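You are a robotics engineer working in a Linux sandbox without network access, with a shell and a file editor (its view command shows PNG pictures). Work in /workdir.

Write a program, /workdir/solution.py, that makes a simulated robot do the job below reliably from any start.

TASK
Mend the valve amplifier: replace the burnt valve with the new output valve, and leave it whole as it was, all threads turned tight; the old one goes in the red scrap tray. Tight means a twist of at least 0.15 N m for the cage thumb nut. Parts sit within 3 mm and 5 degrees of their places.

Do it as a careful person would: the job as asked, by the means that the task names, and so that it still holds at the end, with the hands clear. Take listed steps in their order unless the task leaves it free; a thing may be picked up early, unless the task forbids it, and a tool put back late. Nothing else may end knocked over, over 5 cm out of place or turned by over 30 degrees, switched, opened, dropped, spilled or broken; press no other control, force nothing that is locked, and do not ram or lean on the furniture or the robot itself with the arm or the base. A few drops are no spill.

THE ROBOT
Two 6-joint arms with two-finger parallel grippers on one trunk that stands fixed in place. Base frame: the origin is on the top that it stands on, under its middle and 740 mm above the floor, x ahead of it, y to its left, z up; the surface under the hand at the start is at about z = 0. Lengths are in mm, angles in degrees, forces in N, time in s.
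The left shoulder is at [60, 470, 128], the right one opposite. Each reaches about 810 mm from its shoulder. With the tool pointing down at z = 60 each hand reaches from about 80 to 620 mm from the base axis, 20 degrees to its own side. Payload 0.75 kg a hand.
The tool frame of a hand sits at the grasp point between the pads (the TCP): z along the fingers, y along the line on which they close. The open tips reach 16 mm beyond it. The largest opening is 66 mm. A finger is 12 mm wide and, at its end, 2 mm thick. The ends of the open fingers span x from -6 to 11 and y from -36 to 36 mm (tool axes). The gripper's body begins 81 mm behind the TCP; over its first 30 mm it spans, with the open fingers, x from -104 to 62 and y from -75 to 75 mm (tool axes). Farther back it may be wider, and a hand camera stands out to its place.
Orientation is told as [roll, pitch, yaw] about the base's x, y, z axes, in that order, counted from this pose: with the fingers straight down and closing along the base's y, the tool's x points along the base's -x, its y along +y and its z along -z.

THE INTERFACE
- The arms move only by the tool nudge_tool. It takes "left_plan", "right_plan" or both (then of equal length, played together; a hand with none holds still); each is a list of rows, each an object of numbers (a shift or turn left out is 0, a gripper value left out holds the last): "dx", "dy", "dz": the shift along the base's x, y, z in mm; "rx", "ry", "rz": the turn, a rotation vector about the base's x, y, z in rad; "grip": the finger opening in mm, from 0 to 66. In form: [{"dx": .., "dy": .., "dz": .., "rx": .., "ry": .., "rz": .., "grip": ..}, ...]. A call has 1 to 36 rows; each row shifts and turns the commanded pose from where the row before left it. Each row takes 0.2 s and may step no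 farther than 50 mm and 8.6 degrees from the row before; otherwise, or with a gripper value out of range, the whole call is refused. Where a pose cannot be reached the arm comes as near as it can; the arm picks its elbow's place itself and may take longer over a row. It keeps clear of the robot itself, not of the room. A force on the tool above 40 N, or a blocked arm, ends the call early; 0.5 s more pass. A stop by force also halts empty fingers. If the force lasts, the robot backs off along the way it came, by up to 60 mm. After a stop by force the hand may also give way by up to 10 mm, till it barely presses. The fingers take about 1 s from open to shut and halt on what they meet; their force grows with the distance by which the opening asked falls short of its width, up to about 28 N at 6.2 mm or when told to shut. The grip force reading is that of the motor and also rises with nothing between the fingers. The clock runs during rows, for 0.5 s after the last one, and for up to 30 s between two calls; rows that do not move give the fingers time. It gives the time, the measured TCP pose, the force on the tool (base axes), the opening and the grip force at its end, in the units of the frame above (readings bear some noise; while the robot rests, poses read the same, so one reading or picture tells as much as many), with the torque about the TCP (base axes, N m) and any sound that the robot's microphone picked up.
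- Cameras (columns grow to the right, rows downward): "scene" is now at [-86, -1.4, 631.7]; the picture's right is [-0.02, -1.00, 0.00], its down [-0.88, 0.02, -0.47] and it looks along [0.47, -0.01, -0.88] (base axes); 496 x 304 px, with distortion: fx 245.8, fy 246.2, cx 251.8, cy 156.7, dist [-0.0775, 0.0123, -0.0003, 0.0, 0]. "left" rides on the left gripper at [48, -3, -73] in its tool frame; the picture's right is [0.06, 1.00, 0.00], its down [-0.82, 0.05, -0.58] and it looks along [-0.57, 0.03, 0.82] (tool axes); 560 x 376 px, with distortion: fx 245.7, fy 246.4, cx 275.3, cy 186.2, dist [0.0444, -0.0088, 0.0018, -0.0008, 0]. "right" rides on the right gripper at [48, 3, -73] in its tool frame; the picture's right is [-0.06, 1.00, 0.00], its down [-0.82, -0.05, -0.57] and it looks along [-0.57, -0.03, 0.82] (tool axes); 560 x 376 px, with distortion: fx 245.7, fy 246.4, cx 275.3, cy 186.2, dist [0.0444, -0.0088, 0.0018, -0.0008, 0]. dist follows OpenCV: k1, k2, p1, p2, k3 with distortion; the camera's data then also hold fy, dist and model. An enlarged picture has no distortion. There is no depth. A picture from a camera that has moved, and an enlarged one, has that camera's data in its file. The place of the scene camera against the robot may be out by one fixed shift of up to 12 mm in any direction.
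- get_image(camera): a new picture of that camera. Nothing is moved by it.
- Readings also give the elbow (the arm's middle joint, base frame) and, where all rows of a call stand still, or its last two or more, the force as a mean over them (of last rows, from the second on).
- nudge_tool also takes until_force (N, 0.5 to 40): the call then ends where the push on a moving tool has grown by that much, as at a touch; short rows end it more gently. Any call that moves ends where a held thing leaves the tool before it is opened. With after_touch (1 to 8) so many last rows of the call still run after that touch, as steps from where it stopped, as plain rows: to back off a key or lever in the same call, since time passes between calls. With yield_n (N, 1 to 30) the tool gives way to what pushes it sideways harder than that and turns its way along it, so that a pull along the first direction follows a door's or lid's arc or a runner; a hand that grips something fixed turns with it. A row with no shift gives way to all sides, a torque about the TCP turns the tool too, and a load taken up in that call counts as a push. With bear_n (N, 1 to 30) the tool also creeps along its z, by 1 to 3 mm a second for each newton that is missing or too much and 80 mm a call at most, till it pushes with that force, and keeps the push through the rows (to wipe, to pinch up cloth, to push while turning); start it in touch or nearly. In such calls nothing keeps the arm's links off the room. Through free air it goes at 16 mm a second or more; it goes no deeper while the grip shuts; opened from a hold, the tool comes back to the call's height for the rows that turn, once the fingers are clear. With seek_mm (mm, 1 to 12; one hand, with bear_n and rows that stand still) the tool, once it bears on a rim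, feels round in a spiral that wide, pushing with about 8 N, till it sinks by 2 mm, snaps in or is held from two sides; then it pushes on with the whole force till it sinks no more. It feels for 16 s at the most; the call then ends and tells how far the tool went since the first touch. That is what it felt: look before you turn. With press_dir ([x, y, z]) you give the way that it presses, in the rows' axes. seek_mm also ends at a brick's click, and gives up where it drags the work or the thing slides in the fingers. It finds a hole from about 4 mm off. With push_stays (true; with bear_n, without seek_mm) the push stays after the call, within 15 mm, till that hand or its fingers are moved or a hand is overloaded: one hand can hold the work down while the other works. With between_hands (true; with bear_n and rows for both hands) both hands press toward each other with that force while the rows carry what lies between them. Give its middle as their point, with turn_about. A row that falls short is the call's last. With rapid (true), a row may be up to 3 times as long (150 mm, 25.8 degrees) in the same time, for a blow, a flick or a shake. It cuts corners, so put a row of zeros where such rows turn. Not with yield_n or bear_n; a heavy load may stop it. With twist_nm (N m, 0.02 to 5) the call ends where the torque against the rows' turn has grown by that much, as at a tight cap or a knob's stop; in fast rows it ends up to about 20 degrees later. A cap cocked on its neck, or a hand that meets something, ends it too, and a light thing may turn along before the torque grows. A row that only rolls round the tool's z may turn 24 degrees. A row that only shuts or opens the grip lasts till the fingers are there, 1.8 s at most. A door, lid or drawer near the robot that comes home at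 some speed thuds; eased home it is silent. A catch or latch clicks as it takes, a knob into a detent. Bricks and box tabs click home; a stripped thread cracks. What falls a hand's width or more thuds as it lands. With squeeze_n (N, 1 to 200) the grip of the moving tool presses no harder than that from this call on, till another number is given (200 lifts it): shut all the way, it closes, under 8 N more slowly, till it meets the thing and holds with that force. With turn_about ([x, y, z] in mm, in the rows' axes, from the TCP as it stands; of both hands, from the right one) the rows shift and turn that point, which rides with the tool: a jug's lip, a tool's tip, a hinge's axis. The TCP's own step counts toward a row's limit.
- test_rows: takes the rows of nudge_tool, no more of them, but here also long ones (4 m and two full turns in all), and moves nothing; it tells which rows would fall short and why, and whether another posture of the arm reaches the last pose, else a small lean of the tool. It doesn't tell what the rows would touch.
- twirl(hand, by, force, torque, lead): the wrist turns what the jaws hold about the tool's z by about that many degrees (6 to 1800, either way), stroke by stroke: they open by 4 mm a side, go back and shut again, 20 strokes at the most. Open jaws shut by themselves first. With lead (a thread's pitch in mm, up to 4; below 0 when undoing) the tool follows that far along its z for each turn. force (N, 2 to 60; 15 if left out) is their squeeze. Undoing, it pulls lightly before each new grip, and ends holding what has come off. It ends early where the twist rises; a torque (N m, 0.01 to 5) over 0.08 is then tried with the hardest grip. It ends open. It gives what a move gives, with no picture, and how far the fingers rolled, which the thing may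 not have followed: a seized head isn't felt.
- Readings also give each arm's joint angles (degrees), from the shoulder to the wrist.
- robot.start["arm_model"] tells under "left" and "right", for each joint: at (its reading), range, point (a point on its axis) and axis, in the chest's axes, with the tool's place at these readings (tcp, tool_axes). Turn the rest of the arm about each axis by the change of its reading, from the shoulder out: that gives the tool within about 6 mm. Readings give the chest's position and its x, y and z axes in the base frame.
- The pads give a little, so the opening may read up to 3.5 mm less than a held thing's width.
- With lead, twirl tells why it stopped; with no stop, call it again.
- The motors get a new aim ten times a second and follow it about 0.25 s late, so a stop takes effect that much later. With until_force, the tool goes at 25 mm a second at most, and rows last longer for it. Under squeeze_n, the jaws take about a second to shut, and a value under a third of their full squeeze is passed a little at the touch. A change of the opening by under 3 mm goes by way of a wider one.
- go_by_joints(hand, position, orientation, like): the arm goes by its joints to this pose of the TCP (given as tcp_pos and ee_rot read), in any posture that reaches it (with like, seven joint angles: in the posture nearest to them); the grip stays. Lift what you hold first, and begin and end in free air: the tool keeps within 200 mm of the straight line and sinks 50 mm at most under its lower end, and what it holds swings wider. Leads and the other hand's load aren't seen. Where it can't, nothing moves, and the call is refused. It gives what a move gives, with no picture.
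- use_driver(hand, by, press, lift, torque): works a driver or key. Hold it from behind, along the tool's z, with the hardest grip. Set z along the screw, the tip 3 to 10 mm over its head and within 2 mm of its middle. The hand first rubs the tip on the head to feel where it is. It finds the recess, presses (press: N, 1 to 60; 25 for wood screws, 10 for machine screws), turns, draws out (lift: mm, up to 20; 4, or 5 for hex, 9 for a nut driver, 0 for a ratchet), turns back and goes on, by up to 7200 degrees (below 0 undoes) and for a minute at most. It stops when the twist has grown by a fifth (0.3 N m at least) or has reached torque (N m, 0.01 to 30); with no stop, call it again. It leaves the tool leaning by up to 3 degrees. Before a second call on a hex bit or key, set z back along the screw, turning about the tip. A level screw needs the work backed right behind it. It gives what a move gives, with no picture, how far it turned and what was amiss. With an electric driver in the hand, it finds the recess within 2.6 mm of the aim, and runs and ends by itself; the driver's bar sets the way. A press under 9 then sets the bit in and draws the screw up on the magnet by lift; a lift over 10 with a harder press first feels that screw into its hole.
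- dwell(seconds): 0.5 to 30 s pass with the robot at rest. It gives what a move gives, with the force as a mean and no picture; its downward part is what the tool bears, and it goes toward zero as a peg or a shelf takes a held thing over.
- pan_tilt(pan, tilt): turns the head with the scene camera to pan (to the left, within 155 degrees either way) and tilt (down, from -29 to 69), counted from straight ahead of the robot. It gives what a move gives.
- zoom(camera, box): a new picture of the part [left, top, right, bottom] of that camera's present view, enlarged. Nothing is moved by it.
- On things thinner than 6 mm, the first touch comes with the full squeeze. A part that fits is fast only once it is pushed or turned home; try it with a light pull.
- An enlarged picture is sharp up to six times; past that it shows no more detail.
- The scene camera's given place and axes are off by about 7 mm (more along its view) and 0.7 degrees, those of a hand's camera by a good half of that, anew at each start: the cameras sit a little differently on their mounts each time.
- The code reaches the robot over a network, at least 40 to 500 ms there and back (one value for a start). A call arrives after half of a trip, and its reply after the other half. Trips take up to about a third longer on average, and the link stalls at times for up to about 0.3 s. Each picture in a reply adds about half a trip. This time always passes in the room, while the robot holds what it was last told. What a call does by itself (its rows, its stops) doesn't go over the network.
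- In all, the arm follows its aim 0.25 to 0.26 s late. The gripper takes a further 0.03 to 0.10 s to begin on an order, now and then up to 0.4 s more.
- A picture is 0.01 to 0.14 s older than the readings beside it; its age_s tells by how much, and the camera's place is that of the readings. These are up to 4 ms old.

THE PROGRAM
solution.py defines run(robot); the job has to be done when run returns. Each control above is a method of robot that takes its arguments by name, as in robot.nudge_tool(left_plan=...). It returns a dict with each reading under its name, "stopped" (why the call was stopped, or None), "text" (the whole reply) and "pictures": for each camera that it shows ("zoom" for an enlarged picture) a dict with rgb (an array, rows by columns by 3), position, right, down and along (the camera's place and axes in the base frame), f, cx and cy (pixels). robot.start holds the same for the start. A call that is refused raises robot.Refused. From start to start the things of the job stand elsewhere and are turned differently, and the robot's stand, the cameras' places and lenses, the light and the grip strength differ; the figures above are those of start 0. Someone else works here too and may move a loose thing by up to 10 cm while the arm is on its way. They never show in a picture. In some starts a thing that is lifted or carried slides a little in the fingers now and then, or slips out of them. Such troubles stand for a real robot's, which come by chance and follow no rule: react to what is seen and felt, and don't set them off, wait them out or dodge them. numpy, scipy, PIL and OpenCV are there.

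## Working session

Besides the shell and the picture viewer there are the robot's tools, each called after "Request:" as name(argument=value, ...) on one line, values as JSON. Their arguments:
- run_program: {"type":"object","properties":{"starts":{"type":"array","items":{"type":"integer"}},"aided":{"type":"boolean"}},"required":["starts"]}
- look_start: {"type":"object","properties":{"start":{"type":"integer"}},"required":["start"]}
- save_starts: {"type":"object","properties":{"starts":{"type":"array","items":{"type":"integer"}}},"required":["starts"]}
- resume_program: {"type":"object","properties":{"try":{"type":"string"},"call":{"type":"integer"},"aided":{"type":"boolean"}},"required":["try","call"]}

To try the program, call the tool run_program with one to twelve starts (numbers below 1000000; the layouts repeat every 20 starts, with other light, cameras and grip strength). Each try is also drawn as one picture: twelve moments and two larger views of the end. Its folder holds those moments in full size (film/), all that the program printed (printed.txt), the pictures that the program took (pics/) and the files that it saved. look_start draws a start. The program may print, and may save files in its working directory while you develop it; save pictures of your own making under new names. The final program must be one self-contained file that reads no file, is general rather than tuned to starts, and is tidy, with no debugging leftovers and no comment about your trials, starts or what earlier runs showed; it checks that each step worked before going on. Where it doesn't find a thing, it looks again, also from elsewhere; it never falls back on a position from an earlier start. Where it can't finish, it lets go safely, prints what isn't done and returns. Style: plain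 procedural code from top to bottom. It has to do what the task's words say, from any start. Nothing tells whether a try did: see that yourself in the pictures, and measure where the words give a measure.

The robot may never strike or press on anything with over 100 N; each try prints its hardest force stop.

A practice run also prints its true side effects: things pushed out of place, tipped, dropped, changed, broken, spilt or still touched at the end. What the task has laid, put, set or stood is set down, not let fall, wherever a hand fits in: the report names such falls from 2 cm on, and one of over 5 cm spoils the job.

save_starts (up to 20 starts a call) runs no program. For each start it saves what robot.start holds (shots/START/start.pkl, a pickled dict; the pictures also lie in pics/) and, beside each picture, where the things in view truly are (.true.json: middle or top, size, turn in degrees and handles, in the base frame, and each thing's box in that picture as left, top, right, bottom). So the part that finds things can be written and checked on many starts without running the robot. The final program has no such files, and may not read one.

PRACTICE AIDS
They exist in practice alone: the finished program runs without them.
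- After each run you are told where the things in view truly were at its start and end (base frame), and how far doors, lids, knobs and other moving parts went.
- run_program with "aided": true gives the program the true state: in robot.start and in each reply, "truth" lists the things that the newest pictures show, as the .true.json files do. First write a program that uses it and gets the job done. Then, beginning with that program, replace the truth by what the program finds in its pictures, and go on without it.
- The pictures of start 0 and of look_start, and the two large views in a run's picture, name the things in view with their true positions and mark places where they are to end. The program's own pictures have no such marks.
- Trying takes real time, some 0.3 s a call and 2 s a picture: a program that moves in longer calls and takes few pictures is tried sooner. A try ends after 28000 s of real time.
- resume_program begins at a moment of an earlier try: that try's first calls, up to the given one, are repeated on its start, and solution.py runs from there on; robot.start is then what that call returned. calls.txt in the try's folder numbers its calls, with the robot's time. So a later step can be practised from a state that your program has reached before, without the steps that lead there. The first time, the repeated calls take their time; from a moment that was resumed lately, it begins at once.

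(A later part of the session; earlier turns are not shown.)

```bash
cd /workdir; cat dev/p4_see.py
```

```text
# ---------------------------------------------------------------- finding things

CELL = 4.
TABLE = lattice(np.arange(-440, 300, CELL), span(700, CELL), 0).reshape(185, -1, 3)
AMP_HULLS = [corners(box) for box in AMP_BOXES + (KNOBS,)]
AMP_HULLS += [KINDS['valve']['hull'] + (0, y, 57) for y in (-VALVE_Y, VALVE_Y)]


def scene_view():
    """A picture of the scene camera, placed in the amplifier's frame."""
    return placed(make_view(call('get_image', camera='scene')['pictures']['scene']), S['scene_fix'])


def enlarged(view, point, radius, hand=None):
    """A new picture of the part of the view that lies within the radius of the point."""
    size = np.array(view['hidden'].shape[::-1])
    half = size / size[1] * min(view['f'][1] * radius / np.linalg.norm(point - view['T'][:3, 3]), size[1] / 2)
    middle = np.clip(project(view, point), half, size - half)
    reply = call('zoom', camera=hand or 'scene', box=np.r_[middle - half, middle + half].tolist())
    return dict(make_view(reply['pictures']['zoom']), T=view['T'])


def spot_amp():
    """Sets the amplifier's frame from the scene camera. Tells whether the amplifier is there."""
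    view, T0 = scene_view(), inv(S['amp']) @ frame((250, 0, 0))
    doubt = spread(10, (1, 1, 4))
    steps = lattice(span(196, 7), span(280, 7), 0, 0, 0, span(24, 6) * DEG)
    for _, x in best_steps(view, amp_shape, T0, steps, T0[:3, 3], (20, 20, 1, 1, 1, .3), 4):
        T = fit([view], amp_shape, shifted(T0, x), doubt, reaches=(3, 2, 2))['T']
        close = enlarged(view, put(T, (50, 0, 70)), 125)
        found = fit([close], amp_shape, T, doubt)
        dbg_fit('amp', [close], amp_shape, found)
        if found['score'] > 0.5:
            level = frame(found['T'][:3, 3] * [1, 1, 0], turn(UP * yaw_of(found['T']) * DEG))
            dbg('amp moved by', level[:3, 3], yaw_of(level))
            S['amp'], S['scene_fix'] = S['amp'] @ level, inv(found['T']) @ S['scene_fix']
            S['at'] = {name: T if mounted(name) else inv(level) @ T for name, T in S['at'].items()}
            for hand in SIDE:
                S[hand]['cov'][6:12, 6:12] += spread(1.5, 0.15)
            return True
    return False


def find_amp():
    for pan, tilt in ((0, 62), (0, 56), (18, 62), (-18, 62)):
        call('pan_tilt', pan=pan, tilt=tilt)
        if spot_amp():
            return
    raise Missed('the amplifier is not to be seen')


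def tints(view):
    """Maps of the picture's colours. The table's own colour is the commonest one round the amplifier."""
    rgb = cv2.GaussianBlur(view['rgb'].astype(np.float32), (0, 0), 0.7) + 8
    r, g, b = np.moveaxis(rgb, 2, 0)
    hue = np.dstack([np.log(r / g), np.log(b / g), np.log(g)])
    uv = project(view, lattice(np.arange(-180, 120, 12), span(420, 12), 0))
    seen = in_sight(view, uv)
    off = hue - np.median(sample(hue, uv[seen] if seen.any() else uv), 0)
    table = (np.hypot(off[..., 0], off[..., 1]) < 0.13) & (off[..., 2] > -0.9) & (off[..., 2] < 0.6)
    red, glare = (r > 2 * g) & (r > 2 * b) & (g < 1.3 * b), (r > 245) & (g > 215) & (g > b + 30)
    return dict(table=table, tray=red, nut=(g > 1.55 * b) & (r > g) & (r < 1.65 * g) | glare, valve=~(table | red),
                dark=~red & (off[..., 2] < -0.6), cage=~table & (off[..., 2] < -0.5))


def disc(cells):
    return cv2.getStructuringElement(cv2.MORPH_ELLIPSE, (cells, cells))


def from_shoulders(P, hands=SIDE):
    """How far the points are from the nearest of the arms' upright axes."""
    base = put(S['amp'], P)
    return np.min([np.linalg.norm((base - S[hand]['model']['point'][0])[..., :2], axis=-1) for hand in hands], 0)


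def from_above(view, image, z):
    """The image as a map of the level z, and where that map is known."""
    uv = project(view, TABLE + z * UP)
    known = in_sight(view, uv)
    return sample(image.astype(np.float32), uv) * known, known


def without_known(view, but=(), more=AMP_HULLS):
    view = dict(view)
    for P in [put(T, kind(name)['hull']) for name, T in S['at'].items() if name not in S['lost'].union(but)] + more:
        hide(view, P, 3)
    return view


def map_table(view):
    """Notes how far each place on the table is from things that have no model here, and from the table's edge.
    Whatever stands farther back than the amplifier, like its leaflet, is taken to be tall."""
    free = from_above(view, tints(view)['table'] | without_known(view)['hidden'], 0)[0] > 0.5
    free = cv2.morphologyEx(free.astype(np.uint8), cv2.MORPH_CLOSE, np.ones((3, 3)))
    behind_amp = from_above(view, without_known(view, S['at'])['hidden'], 0)[0] > 0.5
    low = (free * ~behind_amp | (TABLE[..., 0] < 150)).astype(np.uint8)
    S['clutter'] = [cv2.distanceTransform(np.pad(free, 1), cv2.DIST_L2, 3)[1:-1, 1:-1] * CELL,
                    cv2.distanceTransform(low, cv2.DIST_L2, 3) * CELL]
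    dbg_map(np.hstack(S['clutter']))


def clutter_distance(P):
    """How far the points are from the low things on the table, and from the tall ones, which lean back."""
    if S['clutter'] is None:
        return np.full(P.shape[:-1], 1e3)
    found = []
    for distance, slope, top in zip(S['clutter'], (0, 0.25), (25, 280)):
        cell = np.round((P[..., :2] - P[..., 2:] * [slope, 0] - TABLE[0, 0, :2]) / CELL).astype(int)
        cell = np.clip(cell, 0, np.array(TABLE.shape[:2]) - 1)
        found.append(np.maximum(distance[cell[..., 0], cell[..., 1]], P[..., 2] - top))
    return np.minimum(*found)


def related(name):
    """The thing, with what it may lie in or hold."""
    return [name] + ['tray'] * (name == 'burnt valve' or name in S['lost']) + ['burnt valve'] * (name == 'tray')


def in_tray(point):
    return 'tray' in S['at'] and (np.abs(put(inv(S['at']['tray']), point)) < [45, 70, 40]).all()


def spot_under(name, point):
    """The place under the point on which a thing would rest: the deck, the tray's floor or the table."""
    if -36 < point[0] < 132 and abs(point[1]) < 150 and point[2] > DECK:
        return np.r_[point[:2], DECK]
    return np.r_[point[:2], 4 * (name != 'tray' and in_tray(point * [1, 1, 0]))]


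def likely_spots(view, name):
    """Places on the table and on the amplifier's deck where the colours suggest the thing, the likeliest first."""
    size, cue = np.ptp(kind(name)['hull'], axis=0).mean() / CELL, name.split()[-1]
    colours, base, spots = tints(view), put(S['amp'], TABLE), []
    round_about = cv2.GaussianBlur(from_above(view, colours['table'], 0)[0], (0, 0), 1.3 * size)
    possible = (from_shoulders(TABLE) > 130) & (np.hypot(base[..., 0], base[..., 1]) > 55) & (base[..., 0] > -85)
    possible &= round_about > 0.1
    on_deck = (TABLE[..., 0] > -36) & (TABLE[..., 0] < 132) & (np.abs(TABLE[..., 1]) < 150)
    was, roam = (S['at'][name][:2, 3], 300 if name in S['lost'] else 150) if name in S['at'] else ((-80, 0), 500)
    near = np.exp(-((TABLE[..., :2] - was) ** 2).sum(2) / roam ** 2)
    for level, allowed in ((0, possible & ~on_deck & (TABLE[..., 0] < 230)), (DECK, on_deck)):
        image = colours['dark' if level and cue == 'valve' else cue]
        seen = from_above(without_known(view, related(name), AMP_HULLS[bool(level):]), image,
                          level + 0.7 * middle_of(name)[2])[0]
        if cue == 'valve':
            seen = seen * (cv2.dilate(cv2.morphologyEx(seen, cv2.MORPH_OPEN, disc(12)), disc(5)) < 0.5)
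        if cue == 'tray':
            seen = cv2.morphologyEx(seen, cv2.MORPH_CLOSE, disc(15))
        merit = cv2.GaussianBlur(seen, (0, 0), size / 3) - 1.5 * cv2.GaussianBlur(seen, (0, 0), size)
        merit = merit * (merit > 0.06) * allowed
        for _ in range(10):
            best = np.unravel_index(merit.argmax(), merit.shape)
            if merit[best] > 0:
                spots.append((merit[best] * near[best], spot_under(name, TABLE[best] + (level + 1) * UP)))
            merit[np.linalg.norm(TABLE - TABLE[best], axis=2) < max(45, 3 * size)] = 0
    return [spot for _, spot in sorted(spots, key=lambda s: -s[0])]


def resting(name, spot, tilt=0., azimuth=0.):
    """Pose of a thing that rests on a level surface with its middle over the spot."""
    R = turn(UP * azimuth * DEG) @ turn((0, tilt * DEG, 0))
    return frame(spot - (R @ middle_of(name)) * [1, 1, 0] - (kind(name)['hull'] @ R[2]).min() * UP, R)


def tilt_of(T):
    return np.degrees(np.arccos(np.clip(T[2, 2], -1, 1)))


def lean_of(T):
    return 180 - tilt_of(T)


def doubt_for(name, T, mm, degrees):
    """A spread of poses, in which a round thing keeps its turn about its own axis."""
    keep = np.eye(6)
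    keep[3:, 3:] -= is_round(name) * np.outer(T[:3, 2], T[:3, 2])
    return keep @ spread(np.array(mm), degrees) @ keep


def looks_like(view, name, T):
    """Whether the colours at this pose are those of the thing."""
    middle = np.broadcast_to(middle_of(name), kind(name)['hull'].shape)
    uv = project(view, put(T, np.vstack([middle + k * (kind(name)['hull'] - middle) for k in (.3, .6, .8)])))
    uv = uv[in_sight(view, uv)]
    return len(uv) > 5 and sample(tints(view)[name.split()[-1]].astype(np.float32), uv).mean() > 0.3


def recognise(view, name, spot, reach, fine):
    """The best fit of the thing, in any way that it can rest, within that reach of the spot.
    A cage that has fallen may also rest askew on something."""
    def best_of(poses, reaches):
        return max((fit([view], shape, T, doubt_for(name, T, (4, 4, 1), (.4, .4, 8)), put(T, middle_of(name)), reaches)
                    for T in poses), key=lambda f: f['score'])

    shape, maps, fits = kind(name)['shape'], edge_maps(view), []
    for tilt in kind(name)['tilts']:
        turns = not is_round(name) or tilt % 180 > 0
        steps = lattice(span(reach, fine), span(reach, fine), 0, 0, 0, span(10 * turns, 10) * DEG)
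        found = []
        for azimuth in range(-90, 270 if tilt else 90, 30) if turns else (0,):
            T = resting(name, spot, tilt, azimuth)
            found += [(merit, shifted(T, x, spot)) for merit, x in best_steps(view, shape, T, steps, spot, 6, 2, maps)]
        best = best_of([T for _, T in sorted(found, key=lambda f: -f[0])[:3]], (8, 5, 3, 2, 2))
        if name == 'cage' and best['score'] < 0.75:
            nearer, askew = frame(-12 * view['T'][:3, 2]) @ best['T'], lattice(0, 0, 0, *[span(7, 7) * DEG] * 3)
            best = best_fit(view, name, nearer, spread(12, 6), put(nearer, middle_of(name)), askew)
        elif 0.3 < best['score'] < 0.55:
            best = best_of([frame(shift) @ best['T'] for shift in lattice(span(1, 1), span(1, 1), 0)], (3, 2, 2))
        fits.append(best)
    return max(fits, key=lambda f: f['count'] * (f['score'] - 0.4))


def search(view, name, hand=None):
    """Looks for the thing in the view: where it was, and wherever else it seems to be."""
    size = np.linalg.norm(np.ptp(kind(name)['hull'], axis=0))
    spots = likely_spots(view, name)[:6]
    if name in S['lost']:
        spots.append(SEATS[name][:3, 3])
    elif name in S['at']:
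        spots.insert(0, spot_under(name, put(S['at'][name], middle_of(name))))
    best = dict(score=0.55 if name == 'cage' else 0.43, T=None)
    for spot in spots:
        close = enlarged(view, spot + middle_of(name) / 2, 0.45 * size + 45, hand)
        close = without_known(close, related(name), AMP_HULLS[-2:])
        found = recognise(close, name, spot, 14 + size / 5, 1.5 + size / 120)
        dbg_fit(f'{name} at {spot}', [close], kind(name)['shape'], found)
        if found['score'] > best['score'] and found['count'] > 40 and looks_like(close, name, found['T']):
            best = found
        if best['score'] > 0.5:
            break
    if best['T'] is not None:
        S['at'][name] = best['T']
        S['lost'].discard(name)
    return best['T'] is not None


def best_fit(view, name, T, doubt, pivot, starts):
    """The best fit of the thing from these steps off T. The cage also fits fairly well when it is off by a slot."""
    def best_of(steps):
        return max((fit([view], kind(name)['shape'], T, doubt, pivot, (6, 4, 3, 2, 2), x) for x in steps),
                   key=lambda f: f['score'])

    found = best_of(starts)
    while name == 'cage':
        slot = np.r_[SLOT_PITCH * found['T'][:3, 1], 0, 0, 0]
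        other = best_of([found['x'] + slot, found['x'] - slot])
        if other['score'] < found['score'] + 0.02:
            break
        found = other
    return found


def sight(hand, view, name, reach=0.):
    """Tells whether the thing is before the hand, and corrects its pose if it lies loose."""
    T, shape, view = S['at'][name], kind(name)['shape'], placed(view, tool(hand))
    middle, starts, trust = put(T, middle_of(name)), [np.zeros(6)], kind(name)['trust']
    if reach:
        turns = span(0 if is_round(name) and tilt_of(T) < 20 else 4, 2) * DEG
        steps = lattice(span(reach, 1.5), span(reach, 1.5), span(4, 4) * trust, 0, 0, turns)
        starts += [x for _, x in best_steps(view, shape, T, steps, middle, (5, 5, 20, 1, 1, 1), 3)]
    doubt = doubt_for(name, T, (8, 8, 3 * trust + lean_of(tool(hand)) / 25), (1, 1, 6))
    found = best_fit(view, name, T, doubt, middle, starts)
    dbg_fit('sight ' + name, [view], shape, found)
    if found['score'] < 0.38 or found['count'] < 20:
        return False
    if not mounted(name):
        S['at'][name] = found['T']
    return True


def check_hold(hand, view):
    """Measures how the held thing sits between the fingers."""
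    H = S[hand]
    name, T, starts = H['held'], H['hold'], [np.zeros(6)]
    shape, pad, trust = kind(name)['shape'], np.array(kind(name)['pad'], float), kind(name)['trust']
    doubt = doubt_for(name, T, (3, 0.5, 4 * trust), (1, 8 * trust, 1))
    found = best_fit(view, name, T, doubt, pad, starts)
    if found['score'] < 0.7:
        steps = lattice(span(9, 1), 0, np.arange(-6, 17, 1.5) * trust, 0, span(24, 2) * DEG * trust, 0)
        starts += [x for _, x in best_steps(view, shape, T, steps, pad, (3, 3, 4, 1, .1, 1), 4)]
        found = best_fit(view, name, T, doubt, pad, starts)
    dbg_fit('hold ' + name, [view], shape, found)
    if found['score'] > 0.35 + 0.1 * trust:
        H['hold'] = found['T']


def find_stripe(view, T):
    """The pose T of a valve, turned about its axis so that it has its white stripe where the view shows it; or None."""
    a, eye = np.arange(360) * DEG, put(inv(T), view['T'][:3, 3])
    normal = np.c_[-np.cos(a), -np.sin(a), 0 * a]
    uv = project(view, put(T, 16.2 * normal[:, None] + np.linspace(19, 29, 6)[:, None] * UP))
    facing = (normal @ eye - 16.2 > 0.25 * (np.hypot(eye[0], eye[1]) - 16.2)) & in_sight(view, uv).all(1)
    bright = np.median(sample(view['rgb'].astype(np.float32).mean(2), uv), 1) + 10
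    inner, before, after = (np.mean([np.roll(bright, k) for k in ks], 0)
                            for ks in (range(-6, 7), range(10, 16), range(-15, -9)))
    merit = np.where(facing, inner / np.maximum(before, after), 0)
    best = merit.argmax()
    dbg('stripe', best, merit[best], inner[best], facing.sum())
    if merit[best] < 1.6:
        return None
    weight = np.maximum(np.roll(bright, 11 - best)[:23] - (before[best] + after[best] + inner[best]) / 3, 0)
    return T @ frame(R=turn(UP * (best + weight @ np.arange(-11, 12) / weight.sum()) * DEG))
```

```bash
cd /workdir; sed -n 1,400p dev/p5_job.py
```

```text
# ---------------------------------------------------------------- looking round

def holder_of(name):
    return next((hand for hand in SIDE if S[hand]['held'] == name), None)


def nearer_first(T):
    return sorted(SIDE, key=lambda hand: from_shoulders(T[:3, 3], [hand]))


def stand_by(hand):
    """Takes an empty hand out to its side, where it hides nothing."""
    T = inv(S['amp']) @ upright((270, 340 * SIDE[hand], 260), -60 * SIDE[hand])
    if not S[hand]['held'] and np.linalg.norm(between(tool(hand), T)[:3]) > 30:
        travel(hand, T)


def look_closer(name):
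    """Looks for a thing with the hands' cameras, from one place after the other."""
    for (x, y, yaw), hand in itertools.product(((-60, 260, -100), (60, 260, -60), (-130, 220, -90)), SIDE):
        T = upright((x, y * SIDE[hand], 200), yaw * SIDE[hand])
        if not S[hand]['held'] and fits_at(hand, [T], 66, margin=20):
            travel(hand, T, 66)
            view = look(hand)
            take_bearing(hand, view)
            found = search(placed(view, tool(hand)), name, hand)
            stand_by(hand)
            if found:
                return
    raise Missed(f'the {name} is nowhere to be seen')


def survey(*needed):
    """Looks where the loose things are now, and what is free on the table. The needed things have to be found."""
    for hand in SIDE:
        stand_by(hand)
    view = scene_view()
    loose = [name for name in dict.fromkeys([*S['at'], *needed]) if not mounted(name) and not holder_of(name)]
    unseen = [name for name in sorted(loose, key=lambda name: name in S['lost']) if not search(view, name)]
    map_table(view)
    for name in needed:
        if name in unseen:
            look_closer(name)
            map_table(view)
    dbg('survey', {n: pose_str(S['at'][n]) for n in loose if n not in unseen}, 'unseen', unseen)


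# ---------------------------------------------------------------- picking up and setting down

def grasp(name, azimuth, pitch=0.):
    """Pose of the tool in the thing's frame: it closes across the thing's axis and leans about that line."""
    R = turn(UP * azimuth * DEG) @ turn((0, pitch * DEG, 0)) @ FINGERS_DOWN
    return frame(kind(name)['grip'] * UP, R) @ frame(-np.array(kind(name)['pad']))


def grasps(name, T):
    """Ways to take hold of the thing that rests at T, the upright ones first. The new valve is best taken with its
    stripe toward the camera, and the other things across the row of valves."""
    leans = sorted(span(50, 10), key=abs)
    if not is_round(name):
        return [grasp(name, azimuth, lean) for lean in leans[:7] for azimuth in (-90, 90)]
    if tilt_of(T) > 135:
        return [frame(-7 * UP) @ grasp(name, azimuth, pitch) for pitch in (180, 160, 140, 135)
                for azimuth in range(0, 360, 20)]
    if tilt_of(T) > 20:
        up = np.degrees(np.arctan2(T[2, 1], T[2, 0]))
        return [grasp(name, up + 90 - 90 * s, s * (tilt_of(T) + lean)) for lean in sorted(span(50, 5), key=abs)
                for s in (1, -1)]
    own, (best, weight) = -yaw_of(T) * name.endswith('nut'), (0, 3) if name == 'new valve' else (90, 20)
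    ways = sorted(lattice(range(-180, 180, 15), leans[:9]), key=lambda w: abs(abs(w[0]) - best) + weight * abs(w[1]))
    return [grasp(name, own + azimuth, lean) for azimuth, lean in ways]


def backed(T, mm):
    return T @ frame((0, 0, -mm))


def can_pick(hand, name, T):
    """Whether the hand has room to take the thing with its tool at T, and has not missed it twice that way."""
    misses = sum(h == hand and np.linalg.norm(between(T, M) * POSE_WEIGHTS) < 20 for h, M in S['misses'])
    return misses < 2 and fits_at(hand, [T, backed(T, kind(name)['depth']), raised(T, 45)], kind(name)['wide'], [name])


def pick(hand, name, G):
    """Comes near the thing, makes sure of its place, and takes hold of it."""
    H, K = S[hand], kind(name)
    S['misses'].append((hand, S['at'][name] @ G))
    stand_by(OTHER[hand])
    far = backed(S['at'][name] @ G, K['depth'] + 30)
    travel(hand, far if fits_at(hand, [far], K['wide'], margin=8) else backed(far, -30), K['wide'])
    for reach in (18, 0):
        view = look(hand)
        if not take_bearing(hand, view) and mounted(name):
            raise Missed('the amplifier is not where it was')
        if not sight(hand, view, name, reach):
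            raise Missed(f'the {name} is not where it was')
        settle(hand, backed(S['at'][name] @ G, K['depth']), 1.5 if reach else 0.7)
    move(hand, S['at'][name] @ G, 6)
    settle(hand, S['at'][name] @ G, 1.2, 2)
    set_grip(hand, 0, squeeze_n=200)
    show(hand, 'shut')
    if abs(gap(hand) - K['width']) > 2.5:
        set_grip(hand, K['wide'])
        move(hand, backed(tool(hand), K['depth']))
        raise Missed(f'the fingers did not get the {name}')
    S['misses'].pop()
    H['held'], H['hold'] = name, inv(tool(hand)) @ S['at'].pop(name)
    H['hold'][1, 3] -= put(H['hold'], K['grip'] * UP)[1]


def lift(hand):
    """Lifts what the hand has gripped out of whatever holds it lightly, and looks how it hangs."""
    here = tool(hand)
    for pull in (3, 7, 11, 16, 22):
        move(hand, raised(here, 5), 2, push=-pull)
        show(hand, 'pull')
        if tool(hand)[2, 3] > here[2, 3] + 5:
            move(hand, raised(here, 18), 5)
            return check_hold(hand, look(hand))
    name = S[hand]['held']
    let_go(hand, SEATS[name] if np.linalg.norm(between(here @ S[hand]['hold'], SEATS[name])[:3]) < 4 else None)
    raise Missed(f'the {name} does not come away')


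def let_go(hand, T=None):
    """Opens the fingers and draws them back. T is where the thing now is, if that is known exactly."""
    H = S[hand]
    relax(hand, 2)
    name, H['held'], here = H['held'], None, tool(hand)
    S['at'][name] = here @ H['hold'] if T is None else T
    set_grip(hand, kind(name)['wide'])
    move(hand, backed(here, kind(name)['depth'] + 5), 7)


def over(hand, T, height):
    """Pose of the tool that has the held thing so high over the pose T."""
    return raised(T @ inv(S[hand]['hold']), height)


def line_up(hand, T, height, within):
    """Brings the held thing exactly over the pose T, as the hand's camera shows the two."""
    for _ in range(3):
        view = look(hand)
        if not take_bearing(hand, view) and within < 1:
            raise Missed('the amplifier is not where it was')
        check_hold(hand, view)
        miss = stray(hand, over(hand, T, height))
        settle(hand, over(hand, T, height), within)
        if miss < within + 1:
            break


def aside(T, k, step):
    """The k-th pose on a spiral round T, for a part that does not go in at once."""
    return shifted(T, np.r_[step * np.sqrt(k) * np.array([np.cos(2.4 * k), np.sin(2.4 * k)]), 0, 0, 0, 0])


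PARKING = {'left nut': (-30, 200, 0), 'right nut': (-30, -200, 0), 'cage': (60, 320, 0),
           'new valve': (-110, 0, 0), 'burnt valve': (-100, -120, 0)}


def free_spots(hand, name, tilt):
    """Places on the table that the hand reaches with ease and that have room for the thing; those that are roomy and
    near its parking place first."""
    spots = TABLE[::4, ::4].reshape(-1, 3)
    x, y, _ = put(S['amp'], spots).T
    spots = spots[(from_shoulders(spots) > 250) & (from_shoulders(spots, [hand]) < 570) & (x > -20)
                  & ((x > 70) | (y * SIDE[hand] > 60))]
    foot = kind(name)['hull'][::2] * [1, 1, 0] + 10 * UP
    space = room(spots[:, None] + foot, obstacles(hand, [name])).min(1) - (20 < tilt < 135) * middle_of(name)[2]
    found = []
    for k in np.argsort(np.linalg.norm(spots - PARKING[name], axis=1) - 2 * np.minimum(space, 50)):
        if space[k] > 18 and all(np.linalg.norm(spots[k] - spot) > 20 + len(found) for spot in found):
            found.append(spots[k])
    return found


def can_raise(name, T):
    """Whether a hand can take the thing that lies at T from far enough toward its top to stand it up."""
    return any(can_pick(hand, name, T @ G) for G in grasps(name, T) if lean_of(G) < tilt_of(T) - 35 for hand in SIDE)


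def place_for(hand, name, T, G, tilt, spots, suits=lambda there: True):
    """A pose with that tilt at which the hand can set down the thing that is at T and gripped by G; or None."""
    turns, K = [np.eye(4)], kind(name)
    if is_round(name):
        spin = frame(R=turn(UP * -np.arctan2(G[1, 2], G[0, 2])))
        turns = [resting(name, np.zeros(3), tilt, yaw) @ spin for yaw in range(0, 360, 30)]
        turns.sort(key=lambda R: np.linalg.norm(between(T, R)[3:]))
    if put(turns[0] @ G, BODY_POINTS)[:, 2].min() < 4:
        return None
    for spot, R in itertools.product(spots, turns):
        there = frame(spot) @ R @ G
        if fits_at(hand, [there, raised(there, 40), backed(there, K['depth'] + 5)], K['wide'], [name], 12):
            if suits(frame(spot) @ R):
                return frame(spot) @ R
    return None


def set_down(hand, T):
    travel(hand, over(hand, T, 20))
    line_up(hand, T, 12, 2)
    touch_down(hand, over(hand, T, 0), (-2, -5, -8))
    let_go(hand)


def park(hand):
    """Sets the held thing down on a free place of the table, upright if the hand can."""
    name, hold = S[hand]['held'], S[hand]['hold']
    for tilt in kind(name)['set_downs']:
        T = place_for(hand, name, tool(hand) @ hold, inv(hold), tilt, free_spots(hand, name, tilt))
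        if T is not None:
            return set_down(hand, T)
    raise Missed(f'there is no room for the {name}')


def rearrange(name):
    """Takes a thing that rests badly to a free place, and stands it up there. If one grip does not allow that, it is
    laid so that the next one does."""
    T = S['at'][name]
    ways = [(hand, G) for G in grasps(name, T) for hand in nearer_first(T) if can_pick(hand, name, T @ G)]
    for tilt in kind(name)['set_downs']:
        def lean(way):
            return round(max(lean_of(T @ way[1]), abs(lean_of(way[1]) - tilt) - 12 * (tilt == 0)))

        spots = {hand: free_spots(hand, name, tilt)[:25] for hand in SIDE}
        for hand, G in [way for way in sorted(ways, key=lean) if lean(way) < 52][:8]:
            place = place_for(hand, name, T, G, tilt, spots[hand], lambda there: tilt < 20 or can_raise(name, there))
            if place is not None:
                dbg('rearrange', name, hand, pose_str(T), 'tool', pose_str(T @ G), 'to', tilt, pose_str(place), pose_str(place @ G))
                pick(hand, name, G)
                lift(hand)
                return set_down(hand, place)
    raise Missed(f'the {name} is out of reach')


def tip_up_cage():
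    """Stands the cage up from its side: the fingertips press on it near its rim, and draw that down to the table."""
    def tipped(P, degrees):
        T, tip = S['at']['cage'], put(P, FINGERTIPS)
        pivot = put(T, (27, 0, 0)) * [1, 1, 0]
        return frame(pivot + turn(-T[:3, 1] * [1, 1, 0] * degrees * DEG) @ (tip - pivot) - tip) @ P

    for lean, side, hand in itertools.product((35, 25, 45, 15), (0, 180), nearer_first(S['at']['cage'])):
        G = frame((-27, 0, 10), turn((0, -(90 + lean) * DEG, 0))) @ upright(np.zeros(3), side) @ frame(-FINGERTIPS)
        first = S['at']['cage'] @ G
        if fits_at(hand, [first, raised(first, 40), tipped(first, 75), backed(tipped(first, 75), 40)], 40, ['cage']):
            break
    else:
        raise Missed('the cage lies out of reach')
    dbg('tip', hand, lean, side, pose_str(first))
    stand_by(OTHER[hand])
    travel(hand, raised(first, 40), 40)
    view = look(hand)
    take_bearing(hand, view)
    if not sight(hand, view, 'cage', 12):
        raise Missed('the cage is not where it was')
    settle(hand, raised(S['at']['cage'] @ G, 12), 2)
    touch_down(hand, S['at']['cage'] @ G, (4, 0))
    for _ in range(20):
        if put(tool(hand), FINGERTIPS)[2] > 18:
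            move(hand, tipped(tool(hand), 3), push=6)
            show(hand, 'tipping')
    move(hand, backed(tool(hand), 40), 5, push=0)
    S['lost'].add('cage')


def take(name, hands, suits):
    """Picks the thing up by a grip that suits what comes next, after setting it down anew if need be.
    Gives the hand that holds it."""
    for _ in range(5):
        if holder_of(name):
            return holder_of(name)
        survey(name)
        if name == 'cage' and tilt_of(S['at'][name]) > 45:
            tip_up_cage()
            continue
        if name != 'new valve' or tilt_of(S['at'][name]) < 20 and turn_to_stripe(name):
            for G, hand in itertools.product(grasps(name, S['at'][name]), hands):
                if suits(hand, G) and can_pick(hand, name, S['at'][name] @ G):
                    dbg('take', name, hand, pose_str(S['at'][name] @ G))
                    pick(hand, name, G)
                    lift(hand)
                    return hand
        rearrange(name)
    raise Missed(f'there is no good grip on the {name}')


# ---------------------------------------------------------------- the thumb nuts

STROKE, STROKES_A_TURN, THREAD = 44., 8.6, 6.


def nut_pose(hand, height=0.):
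    """Pose of the tool for its nut on the stud, or so high over it. The fingers have room there for a stroke."""
    nut = raised(SEATS[hand + ' nut'], np.clip(S[hand]['nut_height'], 0, THREAD) + height)
    return nut @ grasp('nut', -90 * SIDE[hand])


def strokes(hands, way, n):
    """Each hand turns its nut by n strokes, loose for way 1 and tight for way -1, and ends holding it."""
    plans, middles = {}, {}
    for hand in hands:
        middles[hand] = q = solve(hand, nut_pose(hand), S[hand]['q'])
        aim, half = aims_for(hand, q)[0], ROLL * way * SIDE[hand] * STROKE / 2 * DEG
        here = np.r_[aim[:5], S[hand]['q'][5]]
        plans[hand] = [(here, None)]
        for _ in range(n):
            plans[hand] += [(here, 29)] + [(aim - half, None)] * 2 + [(aim - half, 0)] + [(aim + half, None)] * 2
            here = aim + half
    play(plans)
    for hand, q in middles.items():
        show(hand, f"strokes {S[hand]['nut_height']:.1f}")
        if abs(gap(hand) - KINDS['nut']['width']) > 2.5:
            raise Missed(f'the fingers did not get the {hand} nut')
        S[hand]['sag'][1:3] += 0.3 * np.clip(q - S[hand]['q'], -.3 * DEG, .3 * DEG)[1:3]
        S[hand]['nut_height'] += way * n / STROKES_A_TURN


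def comes_free(hand):
    """Pulls lightly on the nut in the fingers, and tells whether it rose."""
    here = tool(hand)
    move(hand, raised(here, 4), 2, push=-7)
    show(hand, 'pulled')
    if tool(hand)[2, 3] > here[2, 3] + 4:
        return True
    move(hand, here, push=0)
    return False


def go_to_nut(hand):
    travel(hand, nut_pose(hand, 60), 29)
    for height in (26, 24):
        if not take_bearing(hand, look(hand)) and height == 26:
            raise Missed('the amplifier is not where it was')
        settle(hand, nut_pose(hand, height))
    move(hand, nut_pose(hand), 6)
    settle(hand, nut_pose(hand), 1, 2)


def leave_nut(hand):
    set_grip(hand, 29)
    move(hand, nut_pose(hand, 30))


def undo_nuts():
    """Both hands turn their nuts nearly off; then one after the other takes its nut away."""
    for hand in SIDE:
        if S[hand]['held']:
            park(hand)
    hands = [hand for hand in SIDE if mounted(hand + ' nut')]
    for hand in hands:
        go_to_nut(hand)
    while hands and max(S[hand]['nut_height'] for hand in hands) < THREAD - 1:
        strokes(hands, 1, 3)
    for hand in hands:
        H, name = S[hand], hand + ' nut'
        for _ in range(16):
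            strokes([hand], 1, 2)
            if H['nut_height'] > THREAD - 0.2 and comes_free(hand):
                break
        else:
            raise Missed(f'the {name} does not come off')
        H['held'], H['hold'] = name, inv(grasp(name, -90 * SIDE[hand]))
        del S['at'][name]
        move(hand, raised(tool(hand), 10))
        park(hand)
        stand_by(hand)


def start_thread(hand):
    """Sets the held nut on its stud and gives it a first turn, till a light pull no longer lifts it."""
    H, name = S[hand], hand + ' nut'
    seat = SEATS[name]
    H['hold'] = H['hold'] @ frame(R=turn(UP * DEG * (yaw_of(over(hand, seat, 0)) + 90 * SIDE[hand] - STROKE / 2)))
    travel(hand, over(hand, seat, 24))
    for k in range(6):
        line_up(hand, aside(seat, k, 1), 15, 0.5)
        dbg(tr('cage thumb nut'))
        touch_down(hand, over(hand, aside(seat, k, 1), 0), (7, 3))
        q = S[hand]['q']
        turned = q - ROLL * SIDE[hand] * STROKE * DEG
        play({hand: [(aim, None) for aim in aims_for(hand, np.array([q, q, turned, turned]), push=12)]})
        show(hand, 'first turn'); dbg(tr('cage thumb nut'))
        if not comes_free(hand):
            S['at'][name], H['held'], H['nut_height'] = seat, None, THREAD
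            return
        move(hand, over(hand, seat, 17))
    park(hand)
    raise Missed(f'the {name} does not take the thread')


def put_nuts_on():
    for hand in SIDE:
        name = hand + ' nut'
        if not mounted(name):
            take(name, [hand], lambda _, G: lean_of(G) < 5)
            start_thread(hand)
            strokes([hand], -1, 4)
            leave_nut(hand)
```

```bash
cd /workdir; sed -n 401,760p dev/p5_job.py
```

```text
def is_tight(hand, twists):
    """Whether these twists, counted from that of free turning, show a nut that has stopped and been turned hard."""
    twists = np.array(twists) - np.median(S[hand]['free_twists'] or 0.15)
    return (twists > 0.08).sum() >= 4 and np.sort(twists)[-2:].mean() > 0.18


def tighten_nuts():
    """Both hands turn their nuts down, till they are tight."""
    for hand in SIDE:
        go_to_nut(hand)
    hands, last = list(SIDE), {hand: [] for hand in SIDE}
    for _ in range(50):
        strokes(hands, -1, 3 if min(S[hand]['nut_height'] for hand in hands) > 0.4 else 1)
        for hand in hands:
            twists = S[hand]['free_twists'] if S[hand]['nut_height'] > 0.4 else last[hand]
            twists.append(S['now'][hand + '_ft_torque'][2])
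        hands = [hand for hand in hands if not is_tight(hand, last[hand])]
        if not hands:
            break
    dbg('twists', {h: (S[h]['free_twists'], last[h]) for h in SIDE}, tr('cage thumb nut'))
    for hand in SIDE:
        leave_nut(hand)
    if hands:
        raise Missed('a thumb nut does not come tight')


# ---------------------------------------------------------------- the cage

def over_valves(hand):
    return (np.abs((tool(hand) @ S[hand]['hold'])[:2, 3]) < 25).all()


def take_cage_off():
    seat = SEATS['cage']
    if not holder_of('cage') and not mounted('cage'):
        survey('cage')
        if S['at']['cage'][2, 3] < DECK / 2:
            return
    hand = take('cage', SIDE, lambda hand, G: True)
    if over_valves(hand):
        move(hand, over(hand, seat, 30), 5, push=0)
        move(hand, over(hand, seat, 104), 10)
    park(hand)


def press_on(top):
    """Presses on that point with the fingertips."""
    for lean, hand in itertools.product((0, 10, 20), nearer_first(frame(top))):
        T = upright(top, -90 * SIDE[hand]) @ frame(R=turn((0, -lean * DEG, 0))) @ frame(-FINGERTIPS)
        if fits_at(hand, [raised(T, 12), raised(T, 30)], 3):
            stand_by(OTHER[hand])
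            travel(hand, raised(T, 30), 3)
            if not take_bearing(hand, look(hand)):
                raise Missed('the amplifier is not where it was')
            settle(hand, raised(T, 10), 1)
            touch_down(hand, T, (3, -2))
            move(hand, T, 3, push=5)
            show(hand, 'pressing home')
            relax(hand, -4)
            return move(hand, raised(T, 30), push=0)


def press_valves_home():
    """A valve pops out of its socket and snaps into it. While a snap is owing, presses on one valve after the other."""
    for y in (VALVE_Y, -VALVE_Y, 0) * 3:
        owing = S['valves_out']
        for again in range(3):
            if S['valves_out'] > (owing if again else 0):
                press_on((0, y, 143))
    dbg('pressed', S['valves_out'], tr('output valve'), tr('rectifier valve'))
    S['valves_out'] = 0


def put_cage_back():
    def suits(hand, G):
        return fits_at(hand, [seat @ G, raised(seat @ G, 104)], 66, ['cage'])

    seat = SEATS['cage']
    if mounted('cage'):
        return
    if S['valves_out'] > 0:
        take_cage_off()
        press_valves_home()
    hand = take('cage', SIDE, suits)
    if not over_valves(hand):
        travel(hand, over(hand, seat, 104))
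        line_up(hand, seat, 100, 2)
    move(hand, over(hand, seat, 16), 7)
    for k in range(10):
        line_up(hand, aside(seat, k, 0.8), 15, 0.6)
        if touch_down(hand, over(hand, aside(seat, k, 0.8), 0), (8, 3, -3)) < 3:
            check_hold(hand, look(hand))
            dbg(put(tool(hand) @ S[hand]['hold'], KINDS['cage']['tips']), tr('valve cage'))
            if S['valves_out'] > 0:
                raise Missed('the cage has loosened a valve')
            if put(tool(hand) @ S[hand]['hold'], KINDS['cage']['tips'])[:, 2].max() < DECK + 4:
                return let_go(hand, seat)
        move(hand, over(hand, seat, 15), 3, push=0)
    raise Missed('the cage does not go over its studs')


# ---------------------------------------------------------------- the valves

def way_into_tray(hand, G):
    """For a valve gripped by G: the tool's poses when its tip meets the tray's floor and when it lies; or None."""
    tray = S['at']['tray']
    across = G[:3, 1] * [1, 1, 0] / np.hypot(G[0, 1], G[1, 1])
    own = np.array([across, np.cross(UP, across), UP])
    ways = []
    for lean, end, side, shift in itertools.product(range(90, 20, -10), (1, -1), (1, -1), (0, -12)):
        R, flat = (tray[:3, :3] @ turn((-end * a * DEG, 0, 0)) @ np.diag([side, side, 1]) @ own for a in (lean, 90))
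        first = frame(put(tray, (shift, -end * 40, 4)) - (KINDS['valve']['hull'] @ R[2]).min() * UP, R)
        slide = (flat - R) @ (66 * UP) * [1, 1, 0] + (20 - put(first, 66 * UP)[2]) * UP
        swing = np.linalg.norm(between(tool(hand), first @ G)[3:]) / DEG * bool(S[hand]['held'])
        cost = 90 - lean + 1.2 * max(0, lean_of(first @ G) - 25) + swing / 15
        ways.append((cost, first @ G, frame(slide) @ first @ G))
    for _, first, last in sorted(ways, key=lambda way: way[0]):
        if lean_of(first) < 60 and fits_at(hand, [last, first, raised(first, 45)], 36, ['burnt valve']):
            return first, last
    return None


def lay_in_tray(hand):
    """Lowers the valve on its tip and lets it swing down between the fingers, till it lies."""
    for _ in range(3):
        way = way_into_tray(hand, inv(S[hand]['hold']))
        if way is None:
            park(hand)
            raise Missed('there is no way into the tray')
        travel(hand, raised(way[0], 45))
        view, tray = look(hand), S['at']['tray']
        take_bearing(hand, view)
        check_hold(hand, view)
        if not sight(hand, view, 'tray', 12) and not search(scene_view(), 'tray'):
            park(hand)
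            raise Missed('the tray is not where it was')
        if np.linalg.norm(between(tray, S['at']['tray'])[:2]) < 6:
            break
        map_table(scene_view())
    first, last = way_into_tray(hand, inv(S[hand]['hold'])) or way
    if np.linalg.norm(between(tool(hand), first)[3:]) > 15 * DEG:
        travel(hand, raised(first, 45))
    move(hand, raised(first, 4))
    set_grip(hand, 0, squeeze_n=9)
    for k in np.linspace(0, 1, 5):
        move(hand, shifted(first, between(first, last) * [*[np.sin(k * np.pi / 2)] * 2, k, 0, 0, 0]), 4, push=1)
        show(hand, 'laying')
    let_go(hand, resting('valve', put(tool(hand), KINDS['valve']['pad']) * [1, 1, 0], 90, yaw_of(S['at']['tray']) + 90))
    set_grip(hand, 42, squeeze_n=200)


def is_scrapped():
    name = 'burnt valve'
    if mounted(name) or holder_of(name):
        return False
    survey('tray', name)
    return in_tray(put(S['at'][name], middle_of(name)))


def scrap_burnt_valve():
    def suits(hand, G):
        return (not mounted(name) or abs(G[0, 1]) > 0.9) and way_into_tray(hand, G) is not None

    name = 'burnt valve'
    if not is_scrapped():
        hand = take(name, ['right', 'left'], suits)
        if np.linalg.norm((tool(hand) @ S[hand]['hold'])[:2, 3]) < 10:
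            move(hand, over(hand, SEATS[name], 32), 5)
        lay_in_tray(hand)
        dbg(tr('burnt valve'))
        if not is_scrapped():
            raise Missed('the burnt valve is not in the tray')


def turn_to_stripe(name):
    """Finds which way the white stripe of a standing valve faces, from one side after the other. Tells if it did."""
    view = scene_view()
    T = find_stripe(enlarged(view, put(S['at'][name], 40 * UP), 65), S['at'][name])
    eye = put(inv(S['at'][name]), view['T'][:3, 3])
    for side in np.degrees(np.arctan2(eye[1], eye[0])) + np.array([120, -120, 180, 60, -60, 0]):
        if T is not None:
            break
        for pitch, hand in itertools.product((0, -15, 15, -30), SIDE):
            spy = S['at'][name] @ backed(grasp(name, side + 180, pitch), 50) @ frame((22, 0, 0))
            if fits_at(hand, [spy], 66, margin=12):
                stand_by(OTHER[hand])
                travel(hand, spy, 66)
                view = look(hand)
                take_bearing(hand, view)
                if not sight(hand, view, name, 18):
                    raise Missed(f'the {name} is not where it was')
                close = enlarged(placed(view, tool(hand)), put(S['at'][name], 25 * UP), 30, hand)
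                T = find_stripe(close, S['at'][name])
                break
    if T is not None:
        S['at'][name] = T
        dbg('valve', pose_str(T), tr('output valve'))
    return T is not None


def check_stripe(hand):
    """Measures how the held valve has turned about its axis, if the hand's camera sees its stripe."""
    hold = S[hand]['hold']
    T = find_stripe(enlarged(look(hand), put(hold, 25 * UP), 30, hand), hold)
    dbg('in hand', T is not None and between(hold, T)[3:] / DEG)
    if T is not None and np.linalg.norm(between(hold, T)[3:]) < 35 * DEG:
        S[hand]['hold'] = T


def fit_new_valve():
    def suits(hand, G):
        return fits_at(hand, [seat @ G, raised(seat @ G, 40), backed(seat @ G, 42)], 42, [name])

    name, seat = 'new valve', SEATS['new valve']
    if mounted(name):
        return
    hand = take(name, nearer_first(S['at'].get(name, seat)), suits)
    travel(hand, over(hand, seat, 30))
    for k in range(8):
        aim = aside(seat, k, 0.5) @ frame(R=turn(UP * (0, 0, 4, -4, 0, 8, -8, 0)[k] * DEG))
        check_hold(hand, look(hand))
        check_stripe(hand)
        line_up(hand, aim, 19, 0.5)
        dbg(tr('output valve'))
        out_before = S['valves_out']
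        if touch_down(hand, over(hand, aim, 0), (11, 6, 2)) < 10:
            for push in (6, 12, 16):
                move(hand, over(hand, seat, 0), 3, push=push)
                show(hand, 'press')
            check_hold(hand, look(hand))
            above = (tool(hand) @ S[hand]['hold'])[2, 3] - seat[2, 3]
            dbg('above', above, S['valves_out'], tr('output valve'))
            if above < (4 if S['valves_out'] < out_before else 1.5):
                return let_go(hand, seat)
        move(hand, raised(tool(hand), 8), 3, push=-6)
        move(hand, over(hand, seat, 22), 4)
    park(hand)
    raise Missed('the new valve does not go into its socket')


# ---------------------------------------------------------------- the job

def get_ready():
    """Finds the amplifier and the loose things, and learns where the hands and their cameras truly are."""
    for hand, s in SIDE.items():
        q = posture(hand, inv(S['amp']) @ upright((270, 340 * s, 290), -60 * s))
        call('go_by_joints', hand=hand, position=[270, 340 * s, 290], orientation=[0, 0, -60 * s],
             like=np.insert(q / DEG, 2, 0).tolist())
        S[hand]['aim'] = q
        set_grip(hand, 66)
    find_amp()
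    survey('tray', 'new valve')
    for hand, s in SIDE.items():
        for x, y, z in ((20, 150, 250), (-20, 190, 270), (10, 120, 280), (-50, 150, 250)):
            known = calibrate_camera(hand)
            move(hand, upright((x, y * s, z), -90 * s), 25)
            if known and take_bearing(hand, look(hand), wide=True):
                break
        else:
            raise Missed(f'the {hand} hand does not find its bearings')


def draw_back():
    """Takes the empty hands away from whatever they are at."""
    for hand in SIDE:
        if not S[hand]['held'] and S[hand]['aim'] is not None:
            relax(hand)
            if S['now'][hand + '_grip_force'] > 5:
                set_grip(hand, min(max(gap(hand) + 7, 29), 66))
            if clearance(hand, S[hand]['q'], gap(hand))[0] < 20:
                for T in (backed(tool(hand), 35), raised(tool(hand), 35), backed(tool(hand), 20)):
                    if posture(hand, T, FULL_RANGE) is not None:
                        move(hand, T)
                        break
    for hand in SIDE:
        if S[hand]['aim'] is not None and S['clutter'] is not None:
            stand_by(hand)


def regroup():
    """After a mishap: finds the amplifier anew, and takes what has fallen on to it to the table."""
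    draw_back()
    if S['clutter'] is not None and not any(S[hand]['held'] for hand in SIDE):
        find_amp()
        fallen = list(S['lost'])
        survey(*fallen)
        for name in fallen:
            if name.endswith('nut') and S['at'][name][2, 3] > DECK / 2:
                rearrange(name)


def look_over():
    """Sees that the cage and its nuts are in their places, and the burnt valve in the tray."""
    scrap_burnt_valve()
    find_amp()


def give_up():
    for hand in SIDE:
        if S[hand]['held'] == 'cage' and over_valves(hand):
            touch_down(hand, over(hand, SEATS['cage'], 0), (8, 3, -3))
            let_go(hand)
        elif S[hand]['held']:
            park(hand)
    draw_back()


STEPS = ((get_ready, 'finding the parts'),
         (undo_nuts, 'undoing the thumb nuts'),
         (take_cage_off, 'taking the cage off'),
         (scrap_burnt_valve, 'laying the burnt valve in the tray'),
         (fit_new_valve, 'fitting the new valve'),
         (put_cage_back, 'putting the cage back'),
         (put_nuts_on, 'putting the thumb nuts on'),
         (tighten_nuts, 'tightening the thumb nuts'),
         (look_over, 'the last check'))


def attempt(what, *actions):
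    """Does the actions in turn, and tells whether all went well."""
    try:
        for action in actions:
            action()
    except Exception as trouble:
        print(f'{what}: {trouble}')
        dbg('TROUBLE', what, trouble, '' if isinstance(trouble, Missed) else __import__('traceback').format_exc())
        return False
    return True


def do_steps(steps):
    """Does each step, after a mishap up to six times more. If one cannot be done, lets go and tells what is left."""
    for k, (step, what) in enumerate(steps):
        dbg('STEP', what, S['now']['time'])
        if not attempt(what, step) and not any(attempt(what, regroup, step) for _ in range(6)):
            for _ in range(3):
                if attempt('letting go', give_up):
                    break
            print('Not done: ' + ', '.join(what for _, what in steps[k:]) + '.')
            return
    print('The amplifier is mended.')
```

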